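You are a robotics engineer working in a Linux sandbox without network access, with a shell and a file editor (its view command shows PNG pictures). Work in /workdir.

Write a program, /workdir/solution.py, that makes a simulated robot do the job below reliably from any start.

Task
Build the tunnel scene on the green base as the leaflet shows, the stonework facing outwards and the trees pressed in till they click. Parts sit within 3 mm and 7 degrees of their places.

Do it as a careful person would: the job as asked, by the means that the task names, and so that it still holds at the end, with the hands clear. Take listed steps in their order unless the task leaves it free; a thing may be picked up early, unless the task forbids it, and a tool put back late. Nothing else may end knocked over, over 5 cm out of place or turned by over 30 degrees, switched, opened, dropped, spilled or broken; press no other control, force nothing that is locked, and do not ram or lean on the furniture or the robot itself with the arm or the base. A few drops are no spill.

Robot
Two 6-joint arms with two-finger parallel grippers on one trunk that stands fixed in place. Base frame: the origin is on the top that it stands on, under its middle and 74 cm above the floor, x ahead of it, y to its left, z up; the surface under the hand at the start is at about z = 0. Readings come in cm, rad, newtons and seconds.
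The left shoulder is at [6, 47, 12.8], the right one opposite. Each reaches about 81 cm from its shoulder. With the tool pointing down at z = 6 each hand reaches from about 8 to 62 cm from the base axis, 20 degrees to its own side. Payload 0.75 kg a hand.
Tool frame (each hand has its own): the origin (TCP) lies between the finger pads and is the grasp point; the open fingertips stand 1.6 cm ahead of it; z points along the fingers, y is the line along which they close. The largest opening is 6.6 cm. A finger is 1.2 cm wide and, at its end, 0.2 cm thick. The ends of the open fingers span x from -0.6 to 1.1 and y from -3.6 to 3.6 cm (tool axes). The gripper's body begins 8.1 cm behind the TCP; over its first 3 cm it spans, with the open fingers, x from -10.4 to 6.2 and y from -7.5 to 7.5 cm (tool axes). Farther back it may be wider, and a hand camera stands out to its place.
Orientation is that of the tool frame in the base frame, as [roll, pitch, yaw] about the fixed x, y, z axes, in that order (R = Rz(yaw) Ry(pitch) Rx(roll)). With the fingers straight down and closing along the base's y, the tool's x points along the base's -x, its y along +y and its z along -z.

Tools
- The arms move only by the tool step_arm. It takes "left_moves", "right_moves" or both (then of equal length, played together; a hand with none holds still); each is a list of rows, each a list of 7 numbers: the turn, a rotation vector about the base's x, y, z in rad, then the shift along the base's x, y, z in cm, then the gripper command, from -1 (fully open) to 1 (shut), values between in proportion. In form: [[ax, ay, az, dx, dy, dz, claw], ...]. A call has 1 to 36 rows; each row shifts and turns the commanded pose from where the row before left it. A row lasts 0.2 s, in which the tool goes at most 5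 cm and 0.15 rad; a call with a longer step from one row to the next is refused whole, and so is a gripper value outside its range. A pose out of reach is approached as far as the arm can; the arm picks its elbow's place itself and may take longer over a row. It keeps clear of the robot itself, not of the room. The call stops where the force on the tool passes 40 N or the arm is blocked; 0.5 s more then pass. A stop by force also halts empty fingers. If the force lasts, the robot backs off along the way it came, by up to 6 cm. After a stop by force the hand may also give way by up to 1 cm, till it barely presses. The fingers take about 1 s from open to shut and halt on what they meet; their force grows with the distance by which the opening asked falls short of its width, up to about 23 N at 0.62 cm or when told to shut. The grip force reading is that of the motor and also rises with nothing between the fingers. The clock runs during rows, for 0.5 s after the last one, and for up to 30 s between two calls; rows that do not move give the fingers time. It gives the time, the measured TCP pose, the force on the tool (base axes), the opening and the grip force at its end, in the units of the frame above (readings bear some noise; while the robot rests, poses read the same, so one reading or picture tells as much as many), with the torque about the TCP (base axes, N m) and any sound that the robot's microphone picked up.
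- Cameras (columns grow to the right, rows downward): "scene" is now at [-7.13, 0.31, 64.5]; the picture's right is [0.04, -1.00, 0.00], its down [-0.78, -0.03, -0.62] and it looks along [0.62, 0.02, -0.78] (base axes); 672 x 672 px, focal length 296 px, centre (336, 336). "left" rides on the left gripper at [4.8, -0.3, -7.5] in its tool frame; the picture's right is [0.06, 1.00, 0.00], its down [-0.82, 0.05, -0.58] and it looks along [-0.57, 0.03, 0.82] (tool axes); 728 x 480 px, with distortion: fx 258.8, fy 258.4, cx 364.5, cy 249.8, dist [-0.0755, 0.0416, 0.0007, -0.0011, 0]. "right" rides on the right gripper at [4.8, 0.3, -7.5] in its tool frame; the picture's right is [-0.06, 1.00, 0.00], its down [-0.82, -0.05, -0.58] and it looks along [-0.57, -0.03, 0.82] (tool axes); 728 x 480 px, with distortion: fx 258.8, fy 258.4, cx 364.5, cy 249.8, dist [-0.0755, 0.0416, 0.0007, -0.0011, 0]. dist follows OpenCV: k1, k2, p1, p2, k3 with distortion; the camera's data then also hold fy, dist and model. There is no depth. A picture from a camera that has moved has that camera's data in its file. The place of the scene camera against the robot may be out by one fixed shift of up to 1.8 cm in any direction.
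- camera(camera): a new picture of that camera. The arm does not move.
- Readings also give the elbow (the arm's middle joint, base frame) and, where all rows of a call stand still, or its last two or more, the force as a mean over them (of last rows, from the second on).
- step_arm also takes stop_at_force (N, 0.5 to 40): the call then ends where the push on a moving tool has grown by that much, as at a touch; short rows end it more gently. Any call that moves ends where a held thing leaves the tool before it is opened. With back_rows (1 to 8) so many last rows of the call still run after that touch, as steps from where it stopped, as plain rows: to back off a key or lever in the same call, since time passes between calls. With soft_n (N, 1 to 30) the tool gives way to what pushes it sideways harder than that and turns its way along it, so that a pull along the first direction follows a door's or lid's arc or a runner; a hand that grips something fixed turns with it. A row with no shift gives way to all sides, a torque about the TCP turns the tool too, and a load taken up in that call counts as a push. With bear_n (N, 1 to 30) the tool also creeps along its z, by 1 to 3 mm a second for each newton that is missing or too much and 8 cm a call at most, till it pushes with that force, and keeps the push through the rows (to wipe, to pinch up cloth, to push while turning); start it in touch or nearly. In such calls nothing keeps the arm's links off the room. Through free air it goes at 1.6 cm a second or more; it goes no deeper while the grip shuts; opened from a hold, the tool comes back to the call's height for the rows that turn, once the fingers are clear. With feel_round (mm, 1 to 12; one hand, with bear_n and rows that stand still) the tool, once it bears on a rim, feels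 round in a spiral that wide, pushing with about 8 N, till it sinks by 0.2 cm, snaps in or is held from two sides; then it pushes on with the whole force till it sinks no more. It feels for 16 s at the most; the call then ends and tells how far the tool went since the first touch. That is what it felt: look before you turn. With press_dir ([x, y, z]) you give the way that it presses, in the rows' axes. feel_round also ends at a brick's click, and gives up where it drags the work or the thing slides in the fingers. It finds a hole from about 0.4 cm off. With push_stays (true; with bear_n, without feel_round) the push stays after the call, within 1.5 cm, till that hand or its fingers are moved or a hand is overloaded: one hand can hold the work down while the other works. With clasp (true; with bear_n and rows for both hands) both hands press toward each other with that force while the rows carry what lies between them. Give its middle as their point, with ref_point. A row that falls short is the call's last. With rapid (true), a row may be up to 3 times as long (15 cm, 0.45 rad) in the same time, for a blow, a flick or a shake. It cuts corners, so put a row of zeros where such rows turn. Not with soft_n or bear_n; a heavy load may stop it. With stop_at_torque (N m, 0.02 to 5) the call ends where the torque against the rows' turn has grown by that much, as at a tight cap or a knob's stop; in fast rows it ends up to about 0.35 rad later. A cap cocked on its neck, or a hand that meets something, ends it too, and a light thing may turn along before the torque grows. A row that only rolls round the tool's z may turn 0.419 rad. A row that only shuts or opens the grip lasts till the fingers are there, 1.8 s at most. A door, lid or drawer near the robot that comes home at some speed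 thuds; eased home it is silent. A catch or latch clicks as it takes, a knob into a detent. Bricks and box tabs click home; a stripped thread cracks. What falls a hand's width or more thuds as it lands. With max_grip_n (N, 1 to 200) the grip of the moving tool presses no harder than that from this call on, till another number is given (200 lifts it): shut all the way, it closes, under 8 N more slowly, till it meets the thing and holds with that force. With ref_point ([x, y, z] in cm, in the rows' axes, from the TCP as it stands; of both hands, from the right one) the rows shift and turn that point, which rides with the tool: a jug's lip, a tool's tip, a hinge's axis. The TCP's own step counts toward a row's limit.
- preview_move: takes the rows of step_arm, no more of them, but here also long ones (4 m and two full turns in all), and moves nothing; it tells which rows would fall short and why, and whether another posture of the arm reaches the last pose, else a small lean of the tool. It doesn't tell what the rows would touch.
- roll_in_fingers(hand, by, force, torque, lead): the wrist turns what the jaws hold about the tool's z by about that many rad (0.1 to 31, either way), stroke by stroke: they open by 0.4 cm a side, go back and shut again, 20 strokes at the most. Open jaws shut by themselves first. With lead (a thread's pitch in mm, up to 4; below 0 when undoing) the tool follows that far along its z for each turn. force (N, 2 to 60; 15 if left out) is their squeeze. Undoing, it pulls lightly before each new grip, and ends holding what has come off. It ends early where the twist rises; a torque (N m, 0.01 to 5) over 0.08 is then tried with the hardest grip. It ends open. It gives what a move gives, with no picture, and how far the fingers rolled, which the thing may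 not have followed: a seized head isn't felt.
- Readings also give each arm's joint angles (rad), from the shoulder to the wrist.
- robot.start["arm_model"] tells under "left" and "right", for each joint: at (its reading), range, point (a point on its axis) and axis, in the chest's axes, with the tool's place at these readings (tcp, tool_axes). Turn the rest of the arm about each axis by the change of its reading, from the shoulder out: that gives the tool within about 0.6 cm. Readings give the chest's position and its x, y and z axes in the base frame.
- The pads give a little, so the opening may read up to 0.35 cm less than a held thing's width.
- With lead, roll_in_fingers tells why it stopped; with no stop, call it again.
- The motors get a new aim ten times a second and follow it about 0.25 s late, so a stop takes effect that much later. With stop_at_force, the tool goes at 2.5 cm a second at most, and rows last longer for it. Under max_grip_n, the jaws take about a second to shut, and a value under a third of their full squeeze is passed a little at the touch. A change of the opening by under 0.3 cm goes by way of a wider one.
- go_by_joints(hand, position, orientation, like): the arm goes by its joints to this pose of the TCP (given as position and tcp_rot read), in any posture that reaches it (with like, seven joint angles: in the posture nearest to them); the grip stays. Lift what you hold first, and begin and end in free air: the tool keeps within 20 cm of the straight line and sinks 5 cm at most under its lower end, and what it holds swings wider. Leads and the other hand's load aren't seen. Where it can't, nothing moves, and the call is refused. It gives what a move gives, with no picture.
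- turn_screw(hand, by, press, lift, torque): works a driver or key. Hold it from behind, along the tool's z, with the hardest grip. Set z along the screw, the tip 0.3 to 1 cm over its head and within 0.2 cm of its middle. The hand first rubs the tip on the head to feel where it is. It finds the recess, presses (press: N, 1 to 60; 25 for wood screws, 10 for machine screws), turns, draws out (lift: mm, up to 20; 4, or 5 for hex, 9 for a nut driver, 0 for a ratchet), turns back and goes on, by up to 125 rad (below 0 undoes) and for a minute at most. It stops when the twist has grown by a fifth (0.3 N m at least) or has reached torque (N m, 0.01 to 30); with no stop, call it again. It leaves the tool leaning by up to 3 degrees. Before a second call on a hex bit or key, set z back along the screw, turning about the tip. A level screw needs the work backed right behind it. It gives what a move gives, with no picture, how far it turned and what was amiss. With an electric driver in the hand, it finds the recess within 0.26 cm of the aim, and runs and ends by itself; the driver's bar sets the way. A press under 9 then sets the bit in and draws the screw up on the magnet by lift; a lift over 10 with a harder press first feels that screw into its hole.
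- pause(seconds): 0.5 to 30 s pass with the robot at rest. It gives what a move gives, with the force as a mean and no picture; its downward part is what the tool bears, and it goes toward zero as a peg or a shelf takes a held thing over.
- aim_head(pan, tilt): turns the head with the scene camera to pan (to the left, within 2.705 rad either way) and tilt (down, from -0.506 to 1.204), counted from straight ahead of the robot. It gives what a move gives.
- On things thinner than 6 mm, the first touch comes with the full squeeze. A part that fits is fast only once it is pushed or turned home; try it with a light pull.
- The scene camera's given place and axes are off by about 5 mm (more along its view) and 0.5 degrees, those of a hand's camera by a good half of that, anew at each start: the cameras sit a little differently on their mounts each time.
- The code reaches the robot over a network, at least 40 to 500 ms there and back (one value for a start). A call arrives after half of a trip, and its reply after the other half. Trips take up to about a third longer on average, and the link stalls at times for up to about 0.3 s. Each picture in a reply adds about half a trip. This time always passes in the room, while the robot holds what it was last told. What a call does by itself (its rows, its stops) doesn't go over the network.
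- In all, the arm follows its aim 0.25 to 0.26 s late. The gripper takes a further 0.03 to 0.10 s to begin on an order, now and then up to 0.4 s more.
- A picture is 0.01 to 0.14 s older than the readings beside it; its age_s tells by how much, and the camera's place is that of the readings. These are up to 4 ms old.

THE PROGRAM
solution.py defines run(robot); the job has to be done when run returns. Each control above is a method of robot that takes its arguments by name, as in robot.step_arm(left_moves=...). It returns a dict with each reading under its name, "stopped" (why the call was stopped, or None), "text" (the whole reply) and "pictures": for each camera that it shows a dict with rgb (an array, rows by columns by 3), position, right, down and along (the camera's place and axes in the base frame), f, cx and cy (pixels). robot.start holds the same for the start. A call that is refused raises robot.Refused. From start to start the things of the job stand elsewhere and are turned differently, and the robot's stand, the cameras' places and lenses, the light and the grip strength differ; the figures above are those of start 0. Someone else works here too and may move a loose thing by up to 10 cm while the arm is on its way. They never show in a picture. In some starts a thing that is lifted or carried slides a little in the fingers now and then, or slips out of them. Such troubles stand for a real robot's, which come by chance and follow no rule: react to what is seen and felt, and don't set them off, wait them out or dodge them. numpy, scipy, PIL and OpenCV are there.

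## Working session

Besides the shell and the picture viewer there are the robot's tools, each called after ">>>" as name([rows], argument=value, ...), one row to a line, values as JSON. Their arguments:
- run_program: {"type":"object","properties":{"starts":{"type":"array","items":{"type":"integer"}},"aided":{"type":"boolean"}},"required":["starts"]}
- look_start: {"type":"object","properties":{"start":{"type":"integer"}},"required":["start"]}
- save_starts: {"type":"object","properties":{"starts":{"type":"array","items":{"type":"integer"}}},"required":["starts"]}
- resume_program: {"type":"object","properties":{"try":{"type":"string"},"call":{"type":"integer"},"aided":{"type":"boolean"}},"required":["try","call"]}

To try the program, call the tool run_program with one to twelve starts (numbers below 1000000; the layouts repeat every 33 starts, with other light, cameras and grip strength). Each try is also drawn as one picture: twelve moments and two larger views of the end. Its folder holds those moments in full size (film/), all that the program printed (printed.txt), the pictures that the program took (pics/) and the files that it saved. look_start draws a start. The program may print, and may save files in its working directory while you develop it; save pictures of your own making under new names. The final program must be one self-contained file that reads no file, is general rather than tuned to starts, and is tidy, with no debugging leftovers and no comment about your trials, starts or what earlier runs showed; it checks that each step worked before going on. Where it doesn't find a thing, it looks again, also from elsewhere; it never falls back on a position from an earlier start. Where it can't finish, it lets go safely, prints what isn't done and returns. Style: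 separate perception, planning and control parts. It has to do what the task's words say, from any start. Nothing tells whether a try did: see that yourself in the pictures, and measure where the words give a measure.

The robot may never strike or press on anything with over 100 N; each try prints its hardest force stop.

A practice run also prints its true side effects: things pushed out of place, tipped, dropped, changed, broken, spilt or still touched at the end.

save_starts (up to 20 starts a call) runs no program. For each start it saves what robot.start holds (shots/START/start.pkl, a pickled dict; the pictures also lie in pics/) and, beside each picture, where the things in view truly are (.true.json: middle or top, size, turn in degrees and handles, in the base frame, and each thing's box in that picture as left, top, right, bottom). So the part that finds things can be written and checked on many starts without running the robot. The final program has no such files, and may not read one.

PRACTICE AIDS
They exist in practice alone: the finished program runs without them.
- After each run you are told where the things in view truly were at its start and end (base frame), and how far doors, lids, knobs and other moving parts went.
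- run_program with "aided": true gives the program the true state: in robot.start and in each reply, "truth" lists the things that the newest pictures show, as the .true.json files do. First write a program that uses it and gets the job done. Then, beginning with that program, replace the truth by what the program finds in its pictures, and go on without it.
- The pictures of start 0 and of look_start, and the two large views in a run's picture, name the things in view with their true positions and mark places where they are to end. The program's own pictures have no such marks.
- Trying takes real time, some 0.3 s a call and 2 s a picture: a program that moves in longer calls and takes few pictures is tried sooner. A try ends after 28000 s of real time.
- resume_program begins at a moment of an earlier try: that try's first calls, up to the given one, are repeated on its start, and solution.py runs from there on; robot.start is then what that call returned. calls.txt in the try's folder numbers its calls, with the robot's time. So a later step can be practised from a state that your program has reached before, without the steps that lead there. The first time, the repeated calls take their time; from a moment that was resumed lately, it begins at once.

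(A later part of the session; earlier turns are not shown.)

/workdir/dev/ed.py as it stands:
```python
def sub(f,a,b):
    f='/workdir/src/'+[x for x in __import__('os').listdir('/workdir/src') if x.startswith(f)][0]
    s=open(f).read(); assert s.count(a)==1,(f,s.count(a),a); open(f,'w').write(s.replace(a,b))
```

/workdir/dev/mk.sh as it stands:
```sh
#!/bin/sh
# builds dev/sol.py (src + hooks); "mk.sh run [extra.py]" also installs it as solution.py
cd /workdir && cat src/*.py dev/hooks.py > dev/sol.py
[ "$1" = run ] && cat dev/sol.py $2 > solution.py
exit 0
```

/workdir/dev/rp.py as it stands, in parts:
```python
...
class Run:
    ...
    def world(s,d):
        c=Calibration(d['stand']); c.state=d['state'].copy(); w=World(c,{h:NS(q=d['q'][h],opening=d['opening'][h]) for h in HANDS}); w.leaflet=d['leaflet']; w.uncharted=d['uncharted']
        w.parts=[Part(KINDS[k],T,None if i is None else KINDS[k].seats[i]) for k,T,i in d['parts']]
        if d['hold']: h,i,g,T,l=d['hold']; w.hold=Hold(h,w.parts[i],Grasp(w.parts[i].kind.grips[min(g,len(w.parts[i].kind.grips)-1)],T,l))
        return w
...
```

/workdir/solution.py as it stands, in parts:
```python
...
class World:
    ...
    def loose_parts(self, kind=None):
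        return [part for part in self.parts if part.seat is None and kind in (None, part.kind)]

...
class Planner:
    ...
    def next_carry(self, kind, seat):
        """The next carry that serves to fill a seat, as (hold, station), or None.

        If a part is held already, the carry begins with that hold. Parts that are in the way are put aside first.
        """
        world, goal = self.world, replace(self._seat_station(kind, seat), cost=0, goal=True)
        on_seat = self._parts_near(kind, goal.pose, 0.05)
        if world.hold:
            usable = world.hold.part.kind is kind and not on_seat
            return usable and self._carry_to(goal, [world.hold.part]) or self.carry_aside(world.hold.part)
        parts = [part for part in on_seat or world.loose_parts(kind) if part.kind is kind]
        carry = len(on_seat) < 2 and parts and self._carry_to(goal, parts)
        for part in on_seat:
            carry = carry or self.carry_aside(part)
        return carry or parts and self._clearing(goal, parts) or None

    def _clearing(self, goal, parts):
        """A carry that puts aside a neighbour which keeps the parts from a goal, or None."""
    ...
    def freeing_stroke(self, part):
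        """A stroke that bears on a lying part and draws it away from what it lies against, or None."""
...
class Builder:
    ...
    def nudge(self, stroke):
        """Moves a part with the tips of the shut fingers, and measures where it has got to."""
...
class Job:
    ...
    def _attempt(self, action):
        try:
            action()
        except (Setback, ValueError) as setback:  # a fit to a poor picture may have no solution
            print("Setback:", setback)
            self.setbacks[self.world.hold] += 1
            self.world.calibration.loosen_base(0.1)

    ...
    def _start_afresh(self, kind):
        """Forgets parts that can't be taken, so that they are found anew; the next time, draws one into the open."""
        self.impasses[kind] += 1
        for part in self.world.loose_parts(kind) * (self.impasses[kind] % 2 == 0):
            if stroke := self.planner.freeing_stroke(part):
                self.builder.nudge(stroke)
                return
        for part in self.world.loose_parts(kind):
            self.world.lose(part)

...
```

```bash
cd /workdir/dev && cat ed.py && cat > e1.py <<'E'
from ed import *
sub('h','''        for part in self.world.loose_parts(kind) * (self.impasses[kind] % 2 == 0):
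            if stroke := self.planner.freeing_stroke(part):
                self.builder.nudge(stroke)
                return
''','''        if self.impasses[kind] % 2 == 0:
            for part in self.world.loose_parts(kind):
                if stroke := self.planner.freeing_stroke(part):
                    self.builder.nudge(stroke)
                    return
''')
sub('h','''except (Setback, ValueError) as setback:''','''except (Setback, ValueError, cv2.error) as setback:''')
sub('f','''        return carry or parts and self._clearing(goal, parts) or None
''','''        if parts and not carry:
            carry = self._clearing(goal, parts)
        return carry or None
''')
E
./py e1.py && ./mk.sh run && awk 'length>120' ../src/*.py; python3 -c "import ast;ast.parse(open('/workdir/solution.py').read())"; cat ../src/*.py > ../snap/v029.py
```

```text
def sub(f,a,b):
    f='/workdir/src/'+[x for x in __import__('os').listdir('/workdir/src') if x.startswith(f)][0]
    s=open(f).read(); assert s.count(a)==1,(f,s.count(a),a); open(f,'w').write(s.replace(a,b))
```

>>> run_program(starts=[297,298,302,304,307,309,310,312,316,322,323,328], aided=true)

```text
start 297: the program ran to its end; ended at 2137 s after 934 calls; force stops 0; side effects: none; picture: runs/029_start297/film.png
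truly, at the start (base frame, cm): scenic base middle [39.1, -0.5, 2.2], turned -90.0 degrees; double track middle [23.2, -0.5, 2.3], turned -90.0 degrees; painted portal middle [48.0, 24.0, 5.3], turned -90.0 degrees; painted left-hand wall middle [38.0, 28.0, 3.8], turned -90.0 degrees; painted right-hand wall middle [38.0, 20.0, 3.8], turned -90.0 degrees; grassy slope middle [31.5, -21.0, 4.6], turned -90.0 degrees; double track middle [23.2, -24.5, 2.3], turned -90.0 degrees; painted portal middle [43.0, 24.0, 5.3], turned -90.0 degrees; painted left-hand wall middle [33.0, 28.0, 3.8], turned -90.0 degrees; painted right-hand wall middle [33.0, 20.0, 3.8], turned -90.0 degrees; grassy slope middle [41.3, -39.9, 3.5], turned -8.0 degrees; hollow hill middle [40.8, -20.1, 5.9], turned -90.0 degrees; lineside hut middle [17.5, -19.5, 1.4], turned -29.0 degrees; model tree middle [17.4, 34.6, 3.5], turned -137.0 degrees; model tree middle [16.8, -8.2, 3.5], turned -97.0 degrees; model tree middle [17.6, 17.2, 3.5], turned -16.0 degrees
truly, at the end (base frame, cm): scenic base middle [39.1, -0.5, 2.2], turned -90.0 degrees; double track middle [39.1, 7.0, 3.5], turned -90.0 degrees; painted portal middle [39.1, -3.9, 6.3], turned 0.0 degrees; painted left-hand wall middle [31.5, -3.9, 4.8], turned 0.0 degrees; painted right-hand wall middle [31.5, 3.0, 4.8], turned 180.0 degrees; grassy slope middle [31.4, -0.5, 6.1], turned -90.0 degrees; double track middle [39.1, -7.9, 3.5], turned -90.0 degrees; painted portal middle [39.1, 2.9, 6.3], turned 180.0 degrees; grassy slope middle [46.8, -0.5, 6.1], turned 90.0 degrees; hollow hill middle [39.1, -0.5, 7.3], turned -90.0 degrees; lineside hut middle [32.9, -11.0, 4.4], turned -90.0 degrees; model tree middle [32.1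, 10.0, 6.0], turned -150.0 degrees; model tree middle [46.9, -12.5, 6.0], turned -126.0 degrees; model tree middle [46.6, 11.0, 6.0], turned 17.0 degrees; red lead middle [32.1, 62.4, 0.2]; yellow lead middle [36.9, 60.7, 0.2]
VERDICT OK 0
3 setbacks t 2135 cpu 169 mem 162 pics 252

start 298: the program ran to its end; ended at 1861 s after 864 calls; force stops 0; side effects: none; picture: runs/029_start298/film.png
truly, at the start (base frame, cm): scenic base middle [29.1, -0.5, 2.2], turned -90.0 degrees; double track middle [13.2, -0.5, 2.3], turned -90.0 degrees; painted portal middle [38.0, 24.0, 5.3], turned -90.0 degrees; painted left-hand wall middle [28.0, 28.0, 3.8], turned -90.0 degrees; painted right-hand wall middle [28.0, 20.0, 3.8], turned -90.0 degrees; grassy slope middle [16.3, -37.2, 3.5], turned -5.0 degrees; double track middle [13.2, -24.5, 2.3], turned -90.0 degrees; painted portal middle [33.0, 24.0, 5.3], turned -90.0 degrees; painted left-hand wall middle [23.0, 28.0, 3.8], turned -90.0 degrees; painted right-hand wall middle [23.0, 20.0, 3.8], turned -90.0 degrees; grassy slope middle [21.5, -29.5, 4.6], turned -90.0 degrees; hollow hill middle [33.6, -27.1, 5.9], turned -168.0 degrees; lineside hut middle [32.1, -38.3, 1.4], turned -38.0 degrees; model tree middle [44.2, 28.8, 3.5], turned -103.0 degrees; model tree middle [1.3, 32.9, 1.3], turned 150.0 degrees; model tree middle [7.2, 5.6, 3.5], turned -106.0 degrees
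truly, at the end (base frame, cm): scenic base middle [29.1, -0.5, 2.2], turned -90.0 degrees; double track middle [29.1, 7.0, 3.5], turned -90.0 degrees; painted portal middle [29.1, 2.9, 6.3], turned 180.0 degrees; painted left-hand wall middle [21.5, -3.9, 4.8], turned 0.0 degrees; painted right-hand wall middle [36.7, -3.9, 4.8], turned 0.0 degrees; grassy slope middle [21.4, -0.5, 6.1], turned -90.0 degrees; double track middle [29.1, -7.9, 3.5], turned 90.0 degrees; painted portal middle [29.1, -3.9, 6.3], turned 0.0 degrees; painted left-hand wall middle [36.7, 3.0, 4.8], turned -180.0 degrees; painted right-hand wall middle [21.5, 3.0, 4.8], turned 180.0 degrees; grassy slope middle [36.8, -0.5, 6.1], turned 90.0 degrees; hollow hill middle [29.1, -0.5, 7.3], turned -90.0 degrees; lineside hut middle [22.9, -11.0, 4.4], turned -90.0 degrees; model tree middle [36.6, 11.0, 6.0], turned -147.0 degrees; model tree middle [22.1, 10.0, 6.0], turned -35.0 degrees; model tree middle [36.9, -12.5, 6.0], turned -28.0 degrees
VERDICT OK 0
2 setbacks t 1859 cpu 172 mem 159 pics 232

start 302: the program ran to its end; ended at 2086 s after 861 calls; force stops 0; side effects: none; picture: runs/029_start302/film.png
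truly, at the start (base frame, cm): scenic base middle [29.1, 4.5, 2.2], turned -90.0 degrees; double track middle [13.2, 4.5, 2.3], turned -90.0 degrees; painted portal middle [38.0, 29.0, 5.3], turned -90.0 degrees; painted left-hand wall middle [28.0, 33.0, 3.8], turned -90.0 degrees; painted right-hand wall middle [28.0, 25.0, 3.8], turned -90.0 degrees; grassy slope middle [4.8, -13.2, 3.5], turned -80.0 degrees; double track middle [13.2, -19.5, 2.3], turned -90.0 degrees; painted portal middle [33.0, 29.0, 5.3], turned -90.0 degrees; painted left-hand wall middle [23.0, 33.0, 3.8], turned -90.0 degrees; painted right-hand wall middle [23.0, 25.0, 3.8], turned -90.0 degrees; grassy slope middle [43.0, -25.6, 4.0], turned -160.0 degrees; hollow hill middle [26.1, -16.6, 5.9], turned 112.0 degrees; lineside hut middle [8.8, -6.5, 1.4], turned 75.0 degrees; model tree middle [5.7, 12.9, 3.5], turned 43.0 degrees; model tree middle [3.8, 7.4, 3.5], turned -58.0 degrees; model tree middle [-6.0, 21.0, 1.3], turned 75.0 degrees
truly, at the end (base frame, cm): scenic base middle [29.1, 4.5, 2.2], turned -90.0 degrees; double track middle [29.1, 11.9, 3.5], turned -90.0 degrees; painted portal middle [29.1, 7.9, 6.3], turned 180.0 degrees; painted left-hand wall middle [21.5, 1.1, 4.8], turned -1.0 degrees; painted right-hand wall middle [21.5, 8.0, 4.8], turned -180.0 degrees; grassy slope middle [36.8, 4.5, 6.1], turned 90.0 degrees; double track middle [29.1, -2.9, 3.5], turned 90.0 degrees; painted portal middle [29.1, 1.1, 6.3], turned 0.0 degrees; painted left-hand wall middle [36.7, 8.0, 4.8], turned 180.0 degrees; painted right-hand wall middle [36.7, 1.1, 4.8], turned 0.0 degrees; grassy slope middle [21.4, 4.5, 6.1], turned -90.0 degrees; hollow hill middle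 [29.1, 4.5, 7.3], turned -90.0 degrees; lineside hut middle [22.9, -6.0, 4.4], turned -90.0 degrees; model tree middle [36.9, -7.5, 6.0], turned -11.0 degrees; model tree middle [36.6, 16.0, 6.0], turned 121.0 degrees; model tree middle [22.1, 15.0, 6.0], turned -73.0 degrees
VERDICT OK 0
5 setbacks t 2083 cpu 174 mem 169 pics 234

start 304: the program ran to its end; ended at 1402 s after 752 calls; force stops 0; side effects: none; picture: runs/029_start304/film.png
truly, at the start (base frame, cm): scenic base middle [34.1, 4.5, 2.2], turned -90.0 degrees; double track middle [18.2, 4.5, 2.3], turned -90.0 degrees; painted portal middle [43.0, 29.0, 5.3], turned -90.0 degrees; painted left-hand wall middle [33.0, 33.0, 3.8], turned -90.0 degrees; painted right-hand wall middle [33.0, 25.0, 3.8], turned -90.0 degrees; grassy slope middle [40.2, -22.5, 4.6], turned -128.0 degrees; double track middle [18.2, -19.5, 2.3], turned -90.0 degrees; painted portal middle [38.0, 29.0, 5.3], turned -90.0 degrees; painted left-hand wall middle [28.0, 33.0, 3.8], turned -90.0 degrees; painted right-hand wall middle [28.0, 25.0, 3.8], turned -90.0 degrees; grassy slope middle [29.8, -27.1, 4.6], turned 149.0 degrees; hollow hill middle [9.5, -19.0, 4.8], turned -167.0 degrees; lineside hut middle [17.5, -30.5, 1.4], turned 58.0 degrees; model tree middle [16.9, 38.3, 3.5], turned 37.0 degrees; model tree middle [11.0, 1.0, 3.5], turned -22.0 degrees; model tree middle [9.0, 23.1, 3.5], turned 55.0 degrees
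truly, at the end (base frame, cm): scenic base middle [34.1, 4.5, 2.2], turned -90.0 degrees; double track middle [34.1, 12.0, 3.5], turned -90.0 degrees; painted portal middle [34.1, 8.0, 6.3], turned 180.0 degrees; painted left-hand wall middle [41.7, 7.9, 4.8], turned -180.0 degrees; painted right-hand wall middle [26.5, 8.0, 4.8], turned -180.0 degrees; grassy slope middle [41.8, 4.6, 6.1], turned 90.0 degrees; double track middle [34.1, -2.9, 3.5], turned 90.0 degrees; painted portal middle [34.1, 1.2, 6.3], turned 0.0 degrees; painted left-hand wall middle [26.5, 1.1, 4.8], turned 0.0 degrees; painted right-hand wall middle [41.7, 1.1, 4.8], turned 0.0 degrees; grassy slope middle [26.4, 4.6, 6.1], turned -90.0 degrees; hollow hill middle [34.1, 4.6, 7.3], turned -90.0 degrees; lineside hut middle [27.9, -6.0, 4.4], turned -90.0 degrees; model tree middle [27.1, 15.0, 6.0], turned 103.0 degrees; model tree middle [41.9, -7.5, 6.0], turned -23.0 degrees; model tree middle [41.6, 16.0, 6.0], turned 85.0 degrees
VERDICT OK 0
1 setbacks t 1401 cpu 143 mem 163 pics 207

start 307: the program ran to its end; ended at 1545 s after 812 calls; force stops 0; side effects: none; picture: runs/029_start307/film.png
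truly, at the start (base frame, cm): scenic base middle [34.1, 4.5, 2.2], turned -90.0 degrees; double track middle [18.2, 4.5, 2.3], turned -90.0 degrees; painted portal middle [43.0, 29.0, 5.3], turned -90.0 degrees; painted left-hand wall middle [33.0, 33.0, 3.8], turned -90.0 degrees; painted right-hand wall middle [33.0, 25.0, 3.8], turned -90.0 degrees; grassy slope middle [9.2, -8.9, 3.5], turned -75.0 degrees; double track middle [18.2, -19.5, 2.3], turned -90.0 degrees; painted portal middle [38.0, 29.0, 5.3], turned -90.0 degrees; painted left-hand wall middle [28.0, 33.0, 3.8], turned -90.0 degrees; painted right-hand wall middle [28.0, 25.0, 3.8], turned -90.0 degrees; grassy slope middle [29.3, -30.6, 4.0], turned 93.0 degrees; hollow hill middle [44.0, -33.9, 5.3], turned -17.0 degrees; lineside hut middle [38.5, -31.0, 1.2], turned 17.0 degrees; model tree middle [17.0, 38.6, 1.8], turned 179.0 degrees; model tree middle [31.2, 40.8, 3.5], turned 34.0 degrees; model tree middle [11.4, 3.5, 3.5], turned -94.0 degrees
truly, at the end (base frame, cm): scenic base middle [34.1, 4.5, 2.2], turned -90.0 degrees; double track middle [34.1, 11.9, 3.5], turned -90.0 degrees; painted portal middle [34.1, 7.9, 6.3], turned 180.0 degrees; painted left-hand wall middle [41.7, 7.9, 4.8], turned 180.0 degrees; painted right-hand wall middle [26.5, 7.9, 4.8], turned -180.0 degrees; grassy slope middle [41.8, 4.4, 6.1], turned 90.0 degrees; double track middle [34.1, -3.0, 3.5], turned -90.0 degrees; painted portal middle [34.1, 1.1, 6.3], turned 0.0 degrees; painted left-hand wall middle [26.5, 1.1, 4.8], turned 0.0 degrees; painted right-hand wall middle [41.6, 1.1, 4.8], turned 0.0 degrees; grassy slope middle [26.4, 4.5, 6.1], turned -90.0 degrees; hollow hill middle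 [34.1, 4.4, 7.3], turned -90.0 degrees; lineside hut middle [27.9, -6.0, 4.4], turned -90.0 degrees; model tree middle [27.1, 15.0, 6.0], turned 76.0 degrees; model tree middle [41.6, 16.0, 6.0], turned 0.0 degrees; model tree middle [41.9, -7.5, 6.0], turned -119.0 degrees
VERDICT OK 0
0 setbacks t 1545 cpu 172 mem 157 pics 224

start 309: the program ran to its end; ended at 1532 s after 799 calls; force stops 0; side effects: none; picture: runs/029_start309/film.png
truly, at the start (base frame, cm): scenic base middle [34.1, 9.5, 2.2], turned -90.0 degrees; double track middle [18.2, 9.5, 2.3], turned -90.0 degrees; painted portal middle [43.0, 34.0, 5.3], turned -90.0 degrees; painted left-hand wall middle [33.0, 38.0, 3.8], turned -90.0 degrees; painted right-hand wall middle [33.0, 30.0, 3.8], turned -90.0 degrees; grassy slope middle [28.8, -13.7, 4.6], turned 162.0 degrees; double track middle [18.2, -14.5, 2.3], turned -90.0 degrees; painted portal middle [38.0, 34.0, 5.3], turned -90.0 degrees; painted left-hand wall middle [28.0, 38.0, 3.8], turned -90.0 degrees; painted right-hand wall middle [28.0, 30.0, 3.8], turned -90.0 degrees; grassy slope middle [27.0, -25.2, 4.2], turned 139.0 degrees; hollow hill middle [39.0, -11.5, 5.9], turned -90.0 degrees; lineside hut middle [41.1, -28.1, 1.4], turned 90.0 degrees; model tree middle [9.7, 16.6, 3.5], turned -42.0 degrees; model tree middle [20.8, 49.3, 3.5], turned 146.0 degrees; model tree middle [17.1, -1.4, 2.4], turned -63.0 degrees
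truly, at the end (base frame, cm): scenic base middle [34.1, 9.6, 2.2], turned -90.0 degrees; double track middle [34.1, 2.1, 3.5], turned -90.0 degrees; painted portal middle [34.1, 12.9, 6.3], turned -180.0 degrees; painted left-hand wall middle [41.7, 12.9, 4.8], turned -180.0 degrees; painted right-hand wall middle [26.5, 13.0, 4.8], turned -180.0 degrees; grassy slope middle [41.8, 9.6, 6.1], turned 90.0 degrees; double track middle [34.1, 17.0, 3.5], turned -90.0 degrees; painted portal middle [34.1, 6.2, 6.3], turned 0.0 degrees; painted left-hand wall middle [26.5, 6.1, 4.8], turned 0.0 degrees; painted right-hand wall middle [41.6, 6.2, 4.8], turned 0.0 degrees; grassy slope middle [26.3, 9.5, 6.1], turned -90.0 degrees; hollow hill middle [34.1, 9.5, 7.3], turned -90.0 degrees; lineside hut middle [27.9, -0.9, 4.4], turned -90.0 degrees; model tree middle [41.9, -2.4, 6.0], turned -21.0 degrees; model tree middle [41.5, 21.1, 6.0], turned 101.0 degrees; model tree middle [27.0, 20.0, 6.0], turned 76.0 degrees
VERDICT OK 0
3 setbacks t 1531 cpu 162 mem 160 pics 227

start 310: the program ran to its end; ended at 1764 s after 880 calls; force stops 0; side effects: none; picture: runs/029_start310/film.png
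truly, at the start (base frame, cm): scenic base middle [29.1, 4.5, 2.2], turned -90.0 degrees; double track middle [13.2, 4.5, 2.3], turned -90.0 degrees; painted portal middle [38.0, 29.0, 5.3], turned -90.0 degrees; painted left-hand wall middle [28.0, 33.0, 3.8], turned -90.0 degrees; painted right-hand wall middle [28.0, 25.0, 3.8], turned -90.0 degrees; grassy slope middle [24.3, -32.9, 3.5], turned 6.0 degrees; double track middle [13.2, -19.5, 2.3], turned -90.0 degrees; painted portal middle [33.0, 29.0, 5.3], turned -90.0 degrees; painted left-hand wall middle [23.0, 33.0, 3.8], turned -90.0 degrees; painted right-hand wall middle [23.0, 25.0, 3.8], turned -90.0 degrees; grassy slope middle [43.6, -25.9, 3.7], turned -169.0 degrees; hollow hill middle [22.0, -19.5, 5.9], turned -149.0 degrees; lineside hut middle [37.2, -33.8, 1.4], turned -151.0 degrees; model tree middle [23.3, 39.4, 3.5], turned 100.0 degrees; model tree middle [2.4, 30.8, 1.3], turned -158.0 degrees; model tree middle [18.2, 40.6, 3.5], turned -7.0 degrees
truly, at the end (base frame, cm): scenic base middle [29.1, 4.5, 2.2], turned -90.0 degrees; double track middle [29.1, 12.0, 3.5], turned -90.0 degrees; painted portal middle [29.0, 8.0, 6.3], turned -180.0 degrees; painted left-hand wall middle [21.5, 1.1, 4.8], turned 0.0 degrees; painted right-hand wall middle [21.5, 7.9, 4.8], turned -180.0 degrees; grassy slope middle [36.8, 4.6, 6.1], turned 91.0 degrees; double track middle [29.1, -2.9, 3.5], turned -90.0 degrees; painted portal middle [29.1, 1.1, 6.3], turned 0.0 degrees; painted left-hand wall middle [36.7, 8.0, 4.8], turned -180.0 degrees; painted right-hand wall middle [36.7, 1.1, 4.8], turned 0.0 degrees; grassy slope middle [21.4, 4.5, 6.1], turned -90.0 degrees; hollow hill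 middle [29.1, 4.6, 7.3], turned -90.0 degrees; lineside hut middle [22.9, -6.0, 4.4], turned -90.0 degrees; model tree middle [36.9, -7.5, 6.0], turned 62.0 degrees; model tree middle [22.1, 15.0, 6.0], turned -172.0 degrees; model tree middle [36.6, 16.0, 6.0], turned -56.0 degrees
VERDICT OK 0
0 setbacks t 1763 cpu 166 mem 156 pics 246

start 312: the program ran to its end; ended at 3240 s after 1398 calls; force stops 0; side effects: none; picture: runs/029_start312/film.png
truly, at the start (base frame, cm): scenic base middle [34.1, -0.5, 2.2], turned -90.0 degrees; double track middle [18.2, -0.5, 2.3], turned -90.0 degrees; painted portal middle [43.0, 24.0, 5.3], turned -90.0 degrees; painted left-hand wall middle [33.0, 28.0, 3.8], turned -90.0 degrees; painted right-hand wall middle [33.0, 20.0, 3.8], turned -90.0 degrees; grassy slope middle [29.2, -21.4, 4.6], turned -90.0 degrees; double track middle [18.2, -24.5, 2.3], turned -90.0 degrees; painted portal middle [38.0, 24.0, 5.3], turned -90.0 degrees; painted left-hand wall middle [28.0, 28.0, 3.8], turned -90.0 degrees; painted right-hand wall middle [28.0, 20.0, 3.8], turned -90.0 degrees; grassy slope middle [8.0, -24.0, 3.5], turned -63.0 degrees; hollow hill middle [54.6, -29.9, 2.9], turned -166.0 degrees; lineside hut middle [35.6, -31.4, 2.5], turned -135.0 degrees; model tree middle [20.0, 11.9, 2.4], turned 131.0 degrees; model tree middle [12.9, 35.2, 3.5], turned 57.0 degrees; model tree middle [12.2, 20.9, 3.5], turned 157.0 degrees
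truly, at the end (base frame, cm): scenic base middle [32.9, 0.6, 2.2], turned -94.0 degrees; double track middle [33.5, 8.0, 3.5], turned -94.0 degrees; painted portal middle [33.2, 3.9, 6.3], turned 176.0 degrees; painted left-hand wall middle [32.6, 28.0, 3.8], turned -90.0 degrees; painted right-hand wall middle [40.3, -3.3, 4.8], turned -4.0 degrees; grassy slope middle [29.1, -21.4, 4.6], turned -90.0 degrees; double track middle [32.4, -6.8, 3.5], turned -94.0 degrees; painted portal middle [32.7, -2.6, 6.3], turned -4.0 degrees; painted left-hand wall middle [25.1, 20.5, 2.6], turned -39.0 degrees; painted right-hand wall middle [40.7, 3.4, 4.8], turned -4.0 degrees; grassy slope middle [8.0, -24.0, 3.5], turned -63.0 degrees; hollow hill middle [54.6, -29.9, 2.9], turned -166.0 degrees; lineside hut middle [35.6, -31.4, 2.5], turned -135.0 degrees; model tree middle [19.9, 11.6, 2.4], turned 133.0 degrees; model tree middle [12.9, 35.2, 3.5], turned 57.0 degrees; model tree middle [12.2, 20.9, 3.5], turned 157.0 degrees
VERDICT ['left-hand wall 23.20 t90 y145', 'right-hand wall 15.17 t0 y180', 'left-hand wall 22.87 t90 y35'] 9
15 setbacks t 3239 cpu 403 mem 193 pics 474

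start 316: the program ran to its end; ended at 1702 s after 865 calls; force stops 0; side effects: none; picture: runs/029_start316/film.png
truly, at the start (base frame, cm): scenic base middle [39.1, -0.5, 2.2], turned -90.0 degrees; double track middle [23.2, -0.5, 2.3], turned -90.0 degrees; painted portal middle [48.0, 24.0, 5.3], turned -90.0 degrees; painted left-hand wall middle [38.0, 28.0, 3.8], turned -90.0 degrees; painted right-hand wall middle [38.0, 20.0, 3.8], turned -90.0 degrees; grassy slope middle [26.4, -38.1, 3.5], turned -99.0 degrees; double track middle [23.2, -24.5, 2.3], turned -90.0 degrees; painted portal middle [43.0, 24.0, 5.3], turned -90.0 degrees; painted left-hand wall middle [33.0, 28.0, 3.8], turned -90.0 degrees; painted right-hand wall middle [33.0, 20.0, 3.8], turned -90.0 degrees; grassy slope middle [36.6, -30.6, 4.6], turned 134.0 degrees; hollow hill middle [44.0, -21.5, 5.9], turned -90.0 degrees; lineside hut middle [53.9, -30.5, 1.2], turned -56.0 degrees; model tree middle [33.4, 36.2, 3.5], turned -52.0 degrees; model tree middle [25.0, 29.5, 5.0], turned -140.0 degrees; model tree middle [22.4, 15.3, 2.4], turned -111.0 degrees
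truly, at the end (base frame, cm): scenic base middle [39.1, -0.5, 2.2], turned -90.0 degrees; double track middle [39.0, 7.0, 3.5], turned -90.0 degrees; painted portal middle [39.1, 2.9, 6.3], turned -180.0 degrees; painted left-hand wall middle [31.5, -3.9, 4.8], turned 0.0 degrees; painted right-hand wall middle [31.5, 2.9, 4.8], turned -180.0 degrees; grassy slope middle [31.4, -0.5, 6.1], turned -90.0 degrees; double track middle [39.1, -8.0, 3.5], turned -90.0 degrees; painted portal middle [39.1, -3.9, 6.3], turned 0.0 degrees; grassy slope middle [46.8, -0.5, 6.1], turned 90.0 degrees; hollow hill middle [39.0, -0.5, 7.3], turned -90.0 degrees; lineside hut middle [32.8, -11.0, 4.4], turned -90.0 degrees; model tree middle [46.6, 11.0, 6.0], turned -70.0 degrees; model tree middle [46.9, -12.5, 6.0], turned -150.0 degrees; model tree middle [32.1, 10.0, 6.0], turned 134.0 degrees; red lead middle [32.1, 62.4, 0.2]; yellow lead middle [36.9, 60.7, 0.2]
VERDICT OK 0
1 setbacks t 1701 cpu 167 mem 162 pics 241

start 322: the program ran to its end; ended at 2046 s after 985 calls; force stops 0; side effects: none; picture: runs/029_start322/film.png
truly, at the start (base frame, cm): scenic base middle [34.1, -0.5, 2.2], turned -90.0 degrees; double track middle [18.2, -0.5, 2.3], turned -90.0 degrees; painted portal middle [43.0, 24.0, 5.3], turned -90.0 degrees; painted left-hand wall middle [33.0, 28.0, 3.8], turned -90.0 degrees; painted right-hand wall middle [33.0, 20.0, 3.8], turned -90.0 degrees; grassy slope middle [38.7, -27.8, 4.6], turned 12.0 degrees; double track middle [18.2, -24.5, 2.3], turned -90.0 degrees; painted portal middle [38.0, 24.0, 5.3], turned -90.0 degrees; painted left-hand wall middle [28.0, 28.0, 3.8], turned -90.0 degrees; painted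 right-hand wall middle [28.0, 20.0, 3.8], turned -90.0 degrees; grassy slope middle [23.9, -37.6, 3.5], turned -149.0 degrees; hollow hill middle [36.1, -38.9, 4.8], turned 104.0 degrees; lineside hut middle [25.5, -27.2, 2.5], turned 114.0 degrees; model tree middle [13.9, 36.5, 1.3], turned -88.0 degrees; model tree middle [14.4, 17.7, 1.7], turned -137.0 degrees; model tree middle [24.0, 51.8, 1.3], turned 151.0 degrees
truly, at the end (base frame, cm): scenic base middle [34.1, -0.5, 2.2], turned -90.0 degrees; double track middle [34.1, 6.9, 3.5], turned -90.0 degrees; painted portal middle [34.1, 2.9, 6.3], turned 180.0 degrees; painted left-hand wall middle [26.5, -3.9, 4.8], turned 0.0 degrees; painted right-hand wall middle [26.5, 3.0, 4.8], turned -180.0 degrees; grassy slope middle [26.4, -0.5, 6.1], turned -90.0 degrees; double track middle [34.1, -7.9, 3.5], turned -90.0 degrees; painted portal middle [34.1, -3.9, 6.3], turned 0.0 degrees; painted left-hand wall middle [41.7, 2.9, 4.8], turned 180.0 degrees; painted right-hand wall middle [41.7, -3.9, 4.8], turned 0.0 degrees; grassy slope middle [41.8, -0.5, 6.1], turned 90.0 degrees; hollow hill middle [34.1, -0.5, 7.3], turned -90.0 degrees; lineside hut middle [27.9, -11.0, 4.4], turned -89.0 degrees; model tree middle [41.6, 11.0, 6.0], turned 130.0 degrees; model tree middle [41.9, -12.5, 6.0], turned -118.0 degrees; model tree middle [27.1, 10.0, 6.0], turned 13.0 degrees
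VERDICT OK 0
2 setbacks t 2045 cpu 197 mem 164 pics 267

start 323: the program ran to its end; ended at 2014 s after 971 calls; force stops 0; side effects: none; picture: runs/029_start323/film.png
truly, at the start (base frame, cm): scenic base middle [39.3, 4.5, 2.2], turned -91.0 degrees; double track middle [23.4, 4.7, 2.3], turned -91.0 degrees; painted portal middle [48.5, 28.9, 5.3], turned -91.0 degrees; painted left-hand wall middle [38.5, 33.0, 3.8], turned -91.0 degrees; painted right-hand wall middle [38.4, 25.1, 3.8], turned -91.0 degrees; grassy slope middle [36.7, -20.7, 4.6], turned -114.0 degrees; double track middle [23.1, -19.3, 2.3], turned -91.0 degrees; painted portal middle [43.5, 29.0, 5.3], turned -91.0 degrees; painted left-hand wall middle [33.5, 33.1, 3.8], turned -91.0 degrees; painted right-hand wall middle [33.4, 25.1, 3.8], turned -91.0 degrees; grassy slope middle [36.3, -31.1, 4.0], turned -115.0 degrees; hollow hill middle [48.7, -33.6, 4.8], turned -104.0 degrees; lineside hut middle [46.6, -23.6, 2.5], turned 75.0 degrees; model tree middle [24.0, 15.0, 2.4], turned 108.0 degrees; model tree middle [15.0, 8.1, 3.5], turned -74.0 degrees; model tree middle [30.4, 39.4, 3.5], turned -27.0 degrees
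truly, at the end (base frame, cm): scenic base middle [39.3, 4.5, 2.2], turned -91.0 degrees; double track middle [39.3, 12.0, 3.5], turned -91.0 degrees; painted portal middle [39.3, 7.9, 6.3], turned 179.0 degrees; painted right-hand wall middle [46.8, 1.1, 4.8], turned 0.0 degrees; grassy slope middle [47.0, 4.4, 6.1], turned 89.0 degrees; double track middle [39.2, -2.9, 3.5], turned -91.0 degrees; painted portal middle [39.2, 1.1, 6.3], turned -1.0 degrees; painted left-hand wall middle [31.6, 1.2, 4.8], turned 0.0 degrees; painted right-hand wall middle [31.7, 8.1, 4.8], turned 179.0 degrees; grassy slope middle [31.6, 4.6, 6.1], turned -90.0 degrees; hollow hill middle [39.3, 4.5, 7.3], turned -91.0 degrees; lineside hut middle [33.0, -5.9, 4.4], turned -91.0 degrees; model tree middle [32.4, 15.1, 6.0], turned 102.0 degrees; model tree middle [46.9, -7.5, 6.0], turned -112.0 degrees; model tree middle [46.9, 16.0, 6.0], turned -43.0 degrees; yellow lead middle [36.9, 65.7, 0.2]
VERDICT OK 0
4 setbacks t 2013 cpu 195 mem 167 pics 266

start 328: the program ran to its end; ended at 1594 s after 847 calls; force stops 0; side effects: none; picture: runs/029_start328/film.png
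truly, at the start (base frame, cm): scenic base middle [39.1, 4.5, 2.2], turned -90.0 degrees; double track middle [23.2, 4.5, 2.3], turned -90.0 degrees; painted portal middle [48.0, 29.0, 5.3], turned -90.0 degrees; painted left-hand wall middle [38.0, 33.0, 3.8], turned -90.0 degrees; painted right-hand wall middle [38.0, 25.0, 3.8], turned -90.0 degrees; grassy slope middle [15.1, -20.9, 3.5], turned -67.0 degrees; double track middle [23.2, -19.5, 2.3], turned -90.0 degrees; painted portal middle [43.0, 29.0, 5.3], turned -90.0 degrees; painted left-hand wall middle [33.0, 33.0, 3.8], turned -90.0 degrees; painted right-hand wall middle [33.0, 25.0, 3.8], turned -90.0 degrees; grassy slope middle [42.1, -33.4, 3.9], turned -176.0 degrees; hollow hill middle [41.9, -20.5, 5.9], turned 176.0 degrees; lineside hut middle [31.1, -32.6, 1.4], turned 20.0 degrees; model tree middle [56.2, 30.9, 3.5], turned 57.0 degrees; model tree middle [20.2, 42.2, 3.5], turned 155.0 degrees; model tree middle [15.0, 9.8, 3.5], turned 80.0 degrees
truly, at the end (base frame, cm): scenic base middle [39.1, 4.5, 2.2], turned -90.0 degrees; double track middle [39.1, 12.0, 3.5], turned -90.0 degrees; painted portal middle [39.1, 7.9, 6.3], turned 180.0 degrees; painted right-hand wall middle [46.7, 1.1, 4.8], turned 0.0 degrees; grassy slope middle [46.8, 4.5, 6.1], turned 90.0 degrees; double track middle [39.1, -2.9, 3.5], turned -90.0 degrees; painted portal middle [39.1, 1.1, 6.3], turned 0.0 degrees; painted left-hand wall middle [31.5, 1.1, 4.8], turned 0.0 degrees; painted right-hand wall middle [31.5, 7.9, 4.8], turned -180.0 degrees; grassy slope middle [31.4, 4.5, 6.1], turned -89.0 degrees; hollow hill middle [39.1, 4.5, 7.3], turned -90.0 degrees; lineside hut middle [32.9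, -6.0, 4.4], turned -91.0 degrees; model tree middle [32.1, 15.0, 6.0], turned -57.0 degrees; model tree middle [46.6, 16.0, 6.0], turned 127.0 degrees; model tree middle [46.9, -7.5, 6.0], turned 40.0 degrees; yellow lead middle [36.9, 65.7, 0.2]
VERDICT OK 0
0 setbacks t 1594 cpu 170 mem 157 pics 236
```

```bash
cd /workdir/dev && grep -n "plan\|SETBACK\|STRAIGHT\|LOSE\|EXAMINE\|ABANDON\|VANISH\|inspect\|!!" ../runs/029_start312/trace.txt | sed 's/array//g' | cut -c1-170 | head -100
```

```text
115:  389 plan track [-7.45  0.  ] ('left', 0, 'from', ([  0.01, -15.9 ,  -1.53]), 'to', ([-7.45,  0.01, -0.29]), 'tilt 0', 'call', 143)
153:  496 plan track [7.45 0.  ] ('right', 0, 'from', ([ 24.02, -15.88,  -1.49]), 'to', ([ 7.46,  0.01, -0.29]), 'tilt 0', 'call', 198)
177:  546 inspect
192:  588 plan portal [3.4 0. ] ('left', 0, 'from', ([-24.51,   3.88,  -1.1 ]), 'to', ([3.41, 0.01, 0.02]), 'tilt 22', 'call', 244)
229:  686 plan portal [-3.4  0. ] ('left', 0, 'from', ([-24.53,   8.86,  -1.09]), 'to', ([-3.4 ,  0.02,  0.02]), 'tilt 7', 'call', 289)
256:  743 inspect
297:  864 plan right-hand wall [3.4  7.58] ('left', 0, 'from', ([-20.52,  -1.17,  -1.04]), 'to', ([-3.4 , -7.57,  0.02]), 'tilt 0', 'call', 366)
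326:  935 plan right-hand wall [3.4  7.58] ('right', 0, 'from', ([-3.39, -7.53, -0.  ]), 'to', ([3.4 , 7.58, 0.02]), 'tilt 0', 'call', 403)
355: 1021 plan left-hand wall [-3.4   7.58] ('left', 2, 'from', ([-20.5 ,  -5.94,  -1.01]), 'to', ([-3.39,  7.6 ,  0.02]), 'tilt 7', 'call', 448)
384: 1092 plan right-hand wall [-3.4  -7.58] ('left', 0, 'from', ([-26.82,  -6.2 ,   0.04]), 'to', ([-3.4 , -7.56,  0.03]), 'tilt 30', 'call', 485)
416: 1179 SETBACK the right-hand wall hasn't gone in 
417: 1183 plan right-hand wall [-3.4  -7.58] ('left', 0, 'from', ([-26.83,  -6.2 ,   0.03]), 'to', ([-3.41, -7.57,  0.03]), 'tilt 36', 'call', 531)
440: 1238 SETBACK the right-hand wall hasn't gone in 
441: 1241 plan right-hand wall [-3.4  -7.58] ('left', 0, 'from', ([-26.83,  -6.2 ,   0.03]), 'to', ([-3.54, -7.64,  0.03]), 'tilt 35', 'call', 561)
466: 1305 SETBACK the right-hand wall hasn't gone in 
467: 1308 plan right-hand wall [-3.4  -7.58] ('left', 0, 'from', ([-26.83,  -6.2 ,   0.03]), 'to', ([ 2.99, -7.84,  0.03]), 'tilt 35', 'call', 596)
492: 1370 SETBACK the right-hand wall hasn't gone in 
493: 1373 plan right-hand wall [-3.4  -7.58] ('left', 0, 'from', ([-26.83,  -6.2 ,   0.03]), 'to', ([ 2.76, -8.01,  0.03]), 'tilt 34', 'call', 628)
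516: 1422 SETBACK the right-hand wall hasn't gone in 
517: 1425 ABANDON
523: 1458 LOSE right-hand wall
524: 1458 inspect
533: 1465 EXAMINE portal
537: 1477 EXAMINE portal
542: 1492 STRAIGHTEN portal [ 2.45 -0.86 -0.05] [ 2.65 -0.87  0.03] [-0.14  0.01  0.99] left call 683
547: 1521 EXAMINE portal
551: 1528 STRAIGHTEN portal [-3.99 -0.56 -0.08] [-4.14 -0.5   0.02] [-0.15  0.01  0.99] left call 697
556: 1556 EXAMINE portal
560: 1563 STRAIGHTEN portal [-4.07 -0.5  -0.05] [-4.14 -0.5   0.02] [-0.15  0.01  0.99] left call 711
565: 1591 EXAMINE portal
569: 1598 inspect
584: 1625 plan right-hand wall [-3.4  -7.58] ('left', 1, 'from', ([-28.4 ,  -6.07,  -0.77]), 'to', ([-4.56, -8.07,  0.03]), 'tilt 0', 'call', 738)
612: 1704 SETBACK the right-hand wall hasn't gone in 
613: 1707 plan right-hand wall [-3.4  -7.58] ('left', 1, 'from', ([-28.74,  -6.09,  -0.6 ]), 'to', ([-4.53, -8.12,  0.03]), 'tilt 3', 'call', 773)
635: 1762 SETBACK the right-hand wall hasn't gone in 
636: 1766 plan right-hand wall [-3.4  -7.58] ('left', 1, 'from', ([-28.74,  -6.09,  -0.6 ]), 'to', ([ 2.06, -8.6 ,  0.03]), 'tilt 3', 'call', 803)
659: 1825 SETBACK the right-hand wall hasn't gone in 
660: 1828 plan right-hand wall [-3.4  -7.58] ('left', 1, 'from', ([-28.74,  -6.09,  -0.6 ]), 'to', ([-28.5,  -6.1,  -1. ]), 'tilt 1', 'call', 834)
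676: 1887 SETBACK the right-hand wall hasn't gone in 
677: 1890 plan right-hand wall [-3.4  -7.58] ('left', 1, 'from', ([-28.74,  -6.09,  -0.6 ]), 'to', ([-28.5,  -6.1,  -1. ]), 'tilt 1', 'call', 861)
693: 1925 SETBACK the right-hand wall hasn't gone in 
694: 1928 ABANDON
700: 1961 LOSE right-hand wall
701: 1961 inspect
710: 1968 EXAMINE portal
715: 1983 EXAMINE left-hand wall
719: 1999 STRAIGHTEN portal [ 2.35 -1.33 -0.03] [ 2.31 -1.38  0.03] [ 0.14 -0.01  0.99] right call 908
724: 2036 EXAMINE portal
728: 2044 inspect
799: 2292 plan right-hand wall [-3.4  -7.58] None
800: 2292 SETBACK no way is found to bring a right-hand wall to its seat 
870: 2526 plan right-hand wall [-3.4  -7.58] None
871: 2526 SETBACK no way is found to bring a right-hand wall to its seat 
929: 2743 plan right-hand wall [-3.4  -7.58] None
930: 2743 SETBACK no way is found to bring a right-hand wall to its seat 
1012: 3020 plan right-hand wall [-3.4  -7.58] None
1013: 3020 SETBACK no way is found to bring a right-hand wall to its seat 
1075: 3236 plan right-hand wall [-3.4  -7.58] None
1076: 3236 SETBACK no way is found to bring a right-hand wall to its seat 
```

```bash
cd /workdir/dev && for s in 297 298 302 304 309 316 322 323; do echo == $s; grep "SETBACK\|ABANDON\|STRAIGHT" ../runs/029_start$s/trace.txt | cut -c1-100; done
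```

```text
== 297
  431 STRAIGHTEN portal [ 3.43 -0.04 -0.03] [3.39 0.01 0.01] [0.14 0.   0.99] right call 179
 1096 SETBACK the hill has met something on its way in 
 1145 SETBACK the hill has met something on its way in 
 1184 SETBACK the hill has met something on its way in 
 1277 STRAIGHTEN portal [ 3.18 -0.03 -0.04] [ 3.38 -0.01  0.02] [-0.13  0.01  0.99] left call 549
 1322 STRAIGHTEN portal [ 3.21 -0.02 -0.04] [ 3.39 -0.01  0.02] [-0.12 -0.    0.99] left call 566
== 298
  215 SETBACK the track has shifted 
  228 SETBACK the track has shifted 
  476 STRAIGHTEN portal [ 3.41 -0.02 -0.02] [3.39 0.   0.01] [ 0.15 -0.    0.99] right call 201
== 302
 1030 SETBACK the hill has met something on its way in 
 1070 SETBACK the hill has met something on its way in 
 1114 SETBACK the hill has met something on its way in 
 1197 STRAIGHTEN portal [-3.17  0.01 -0.04] [-3.41 -0.    0.02] [0.12 0.   0.99] right call 500
 1411 SETBACK the slope has shifted 
 1961 SETBACK the tree is not where it should be 
== 304
  871 SETBACK the slope is not where it should be 
== 309
  571 SETBACK no way is found to bring a right-hand wall to its seat 
 1072 SETBACK the slope has met something on its way in 
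 1161 STRAIGHTEN portal [-3.4  -0.01 -0.03] [-3.39 -0.01  0.02] [-0.15  0.01  0.99] left call 610
 1218 SETBACK the hut is not where it should be 
== 316
  898 SETBACK the hill has met something on its way in 
== 322
  256 SETBACK stopped in row 12 (left hand): the held thing left the tool; the commanded pose is now
 1043 STRAIGHTEN portal [ 3.56  0.04 -0.06] [ 3.4  -0.01  0.02] [ 0.11 -0.01  0.99] right call 508
 1077 STRAIGHTEN portal [ 3.45  0.03 -0.02] [ 3.4  -0.    0.02] [ 0.14 -0.    0.99] right call 522
 1271 SETBACK the slope is not where it should be 
== 323
  517 STRAIGHTEN portal [-3.25  0.02 -0.06] [-3.4   0.01  0.01] [0.07 0.   1.  ] right call 242
  627 SETBACK the right-hand wall has met something on its way in 
  655 SETBACK the right-hand wall has met something on its way in 
  678 SETBACK the right-hand wall has met something on its way in 
  781 STRAIGHTEN portal [ 3.2  -0.02 -0.01] [ 3.4  -0.02  0.02] [-0.12 -0.    0.99] left call 353
  810 STRAIGHTEN portal [-3.08  0.16 -0.01] [-3.4  -0.02  0.01] [-0.19 -0.01  0.98] left call 365
 1285 STRAIGHTEN portal [-3.35  0.01 -0.04] [-3.41 -0.    0.02] [-0.15 -0.    0.99] left call 602
 1316 STRAIGHTEN portal [-3.29  0.    0.01] [-3.4   0.    0.02] [-0.17  0.    0.99] left call 615
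 1586 SETBACK the slope has met something on its way in 
```

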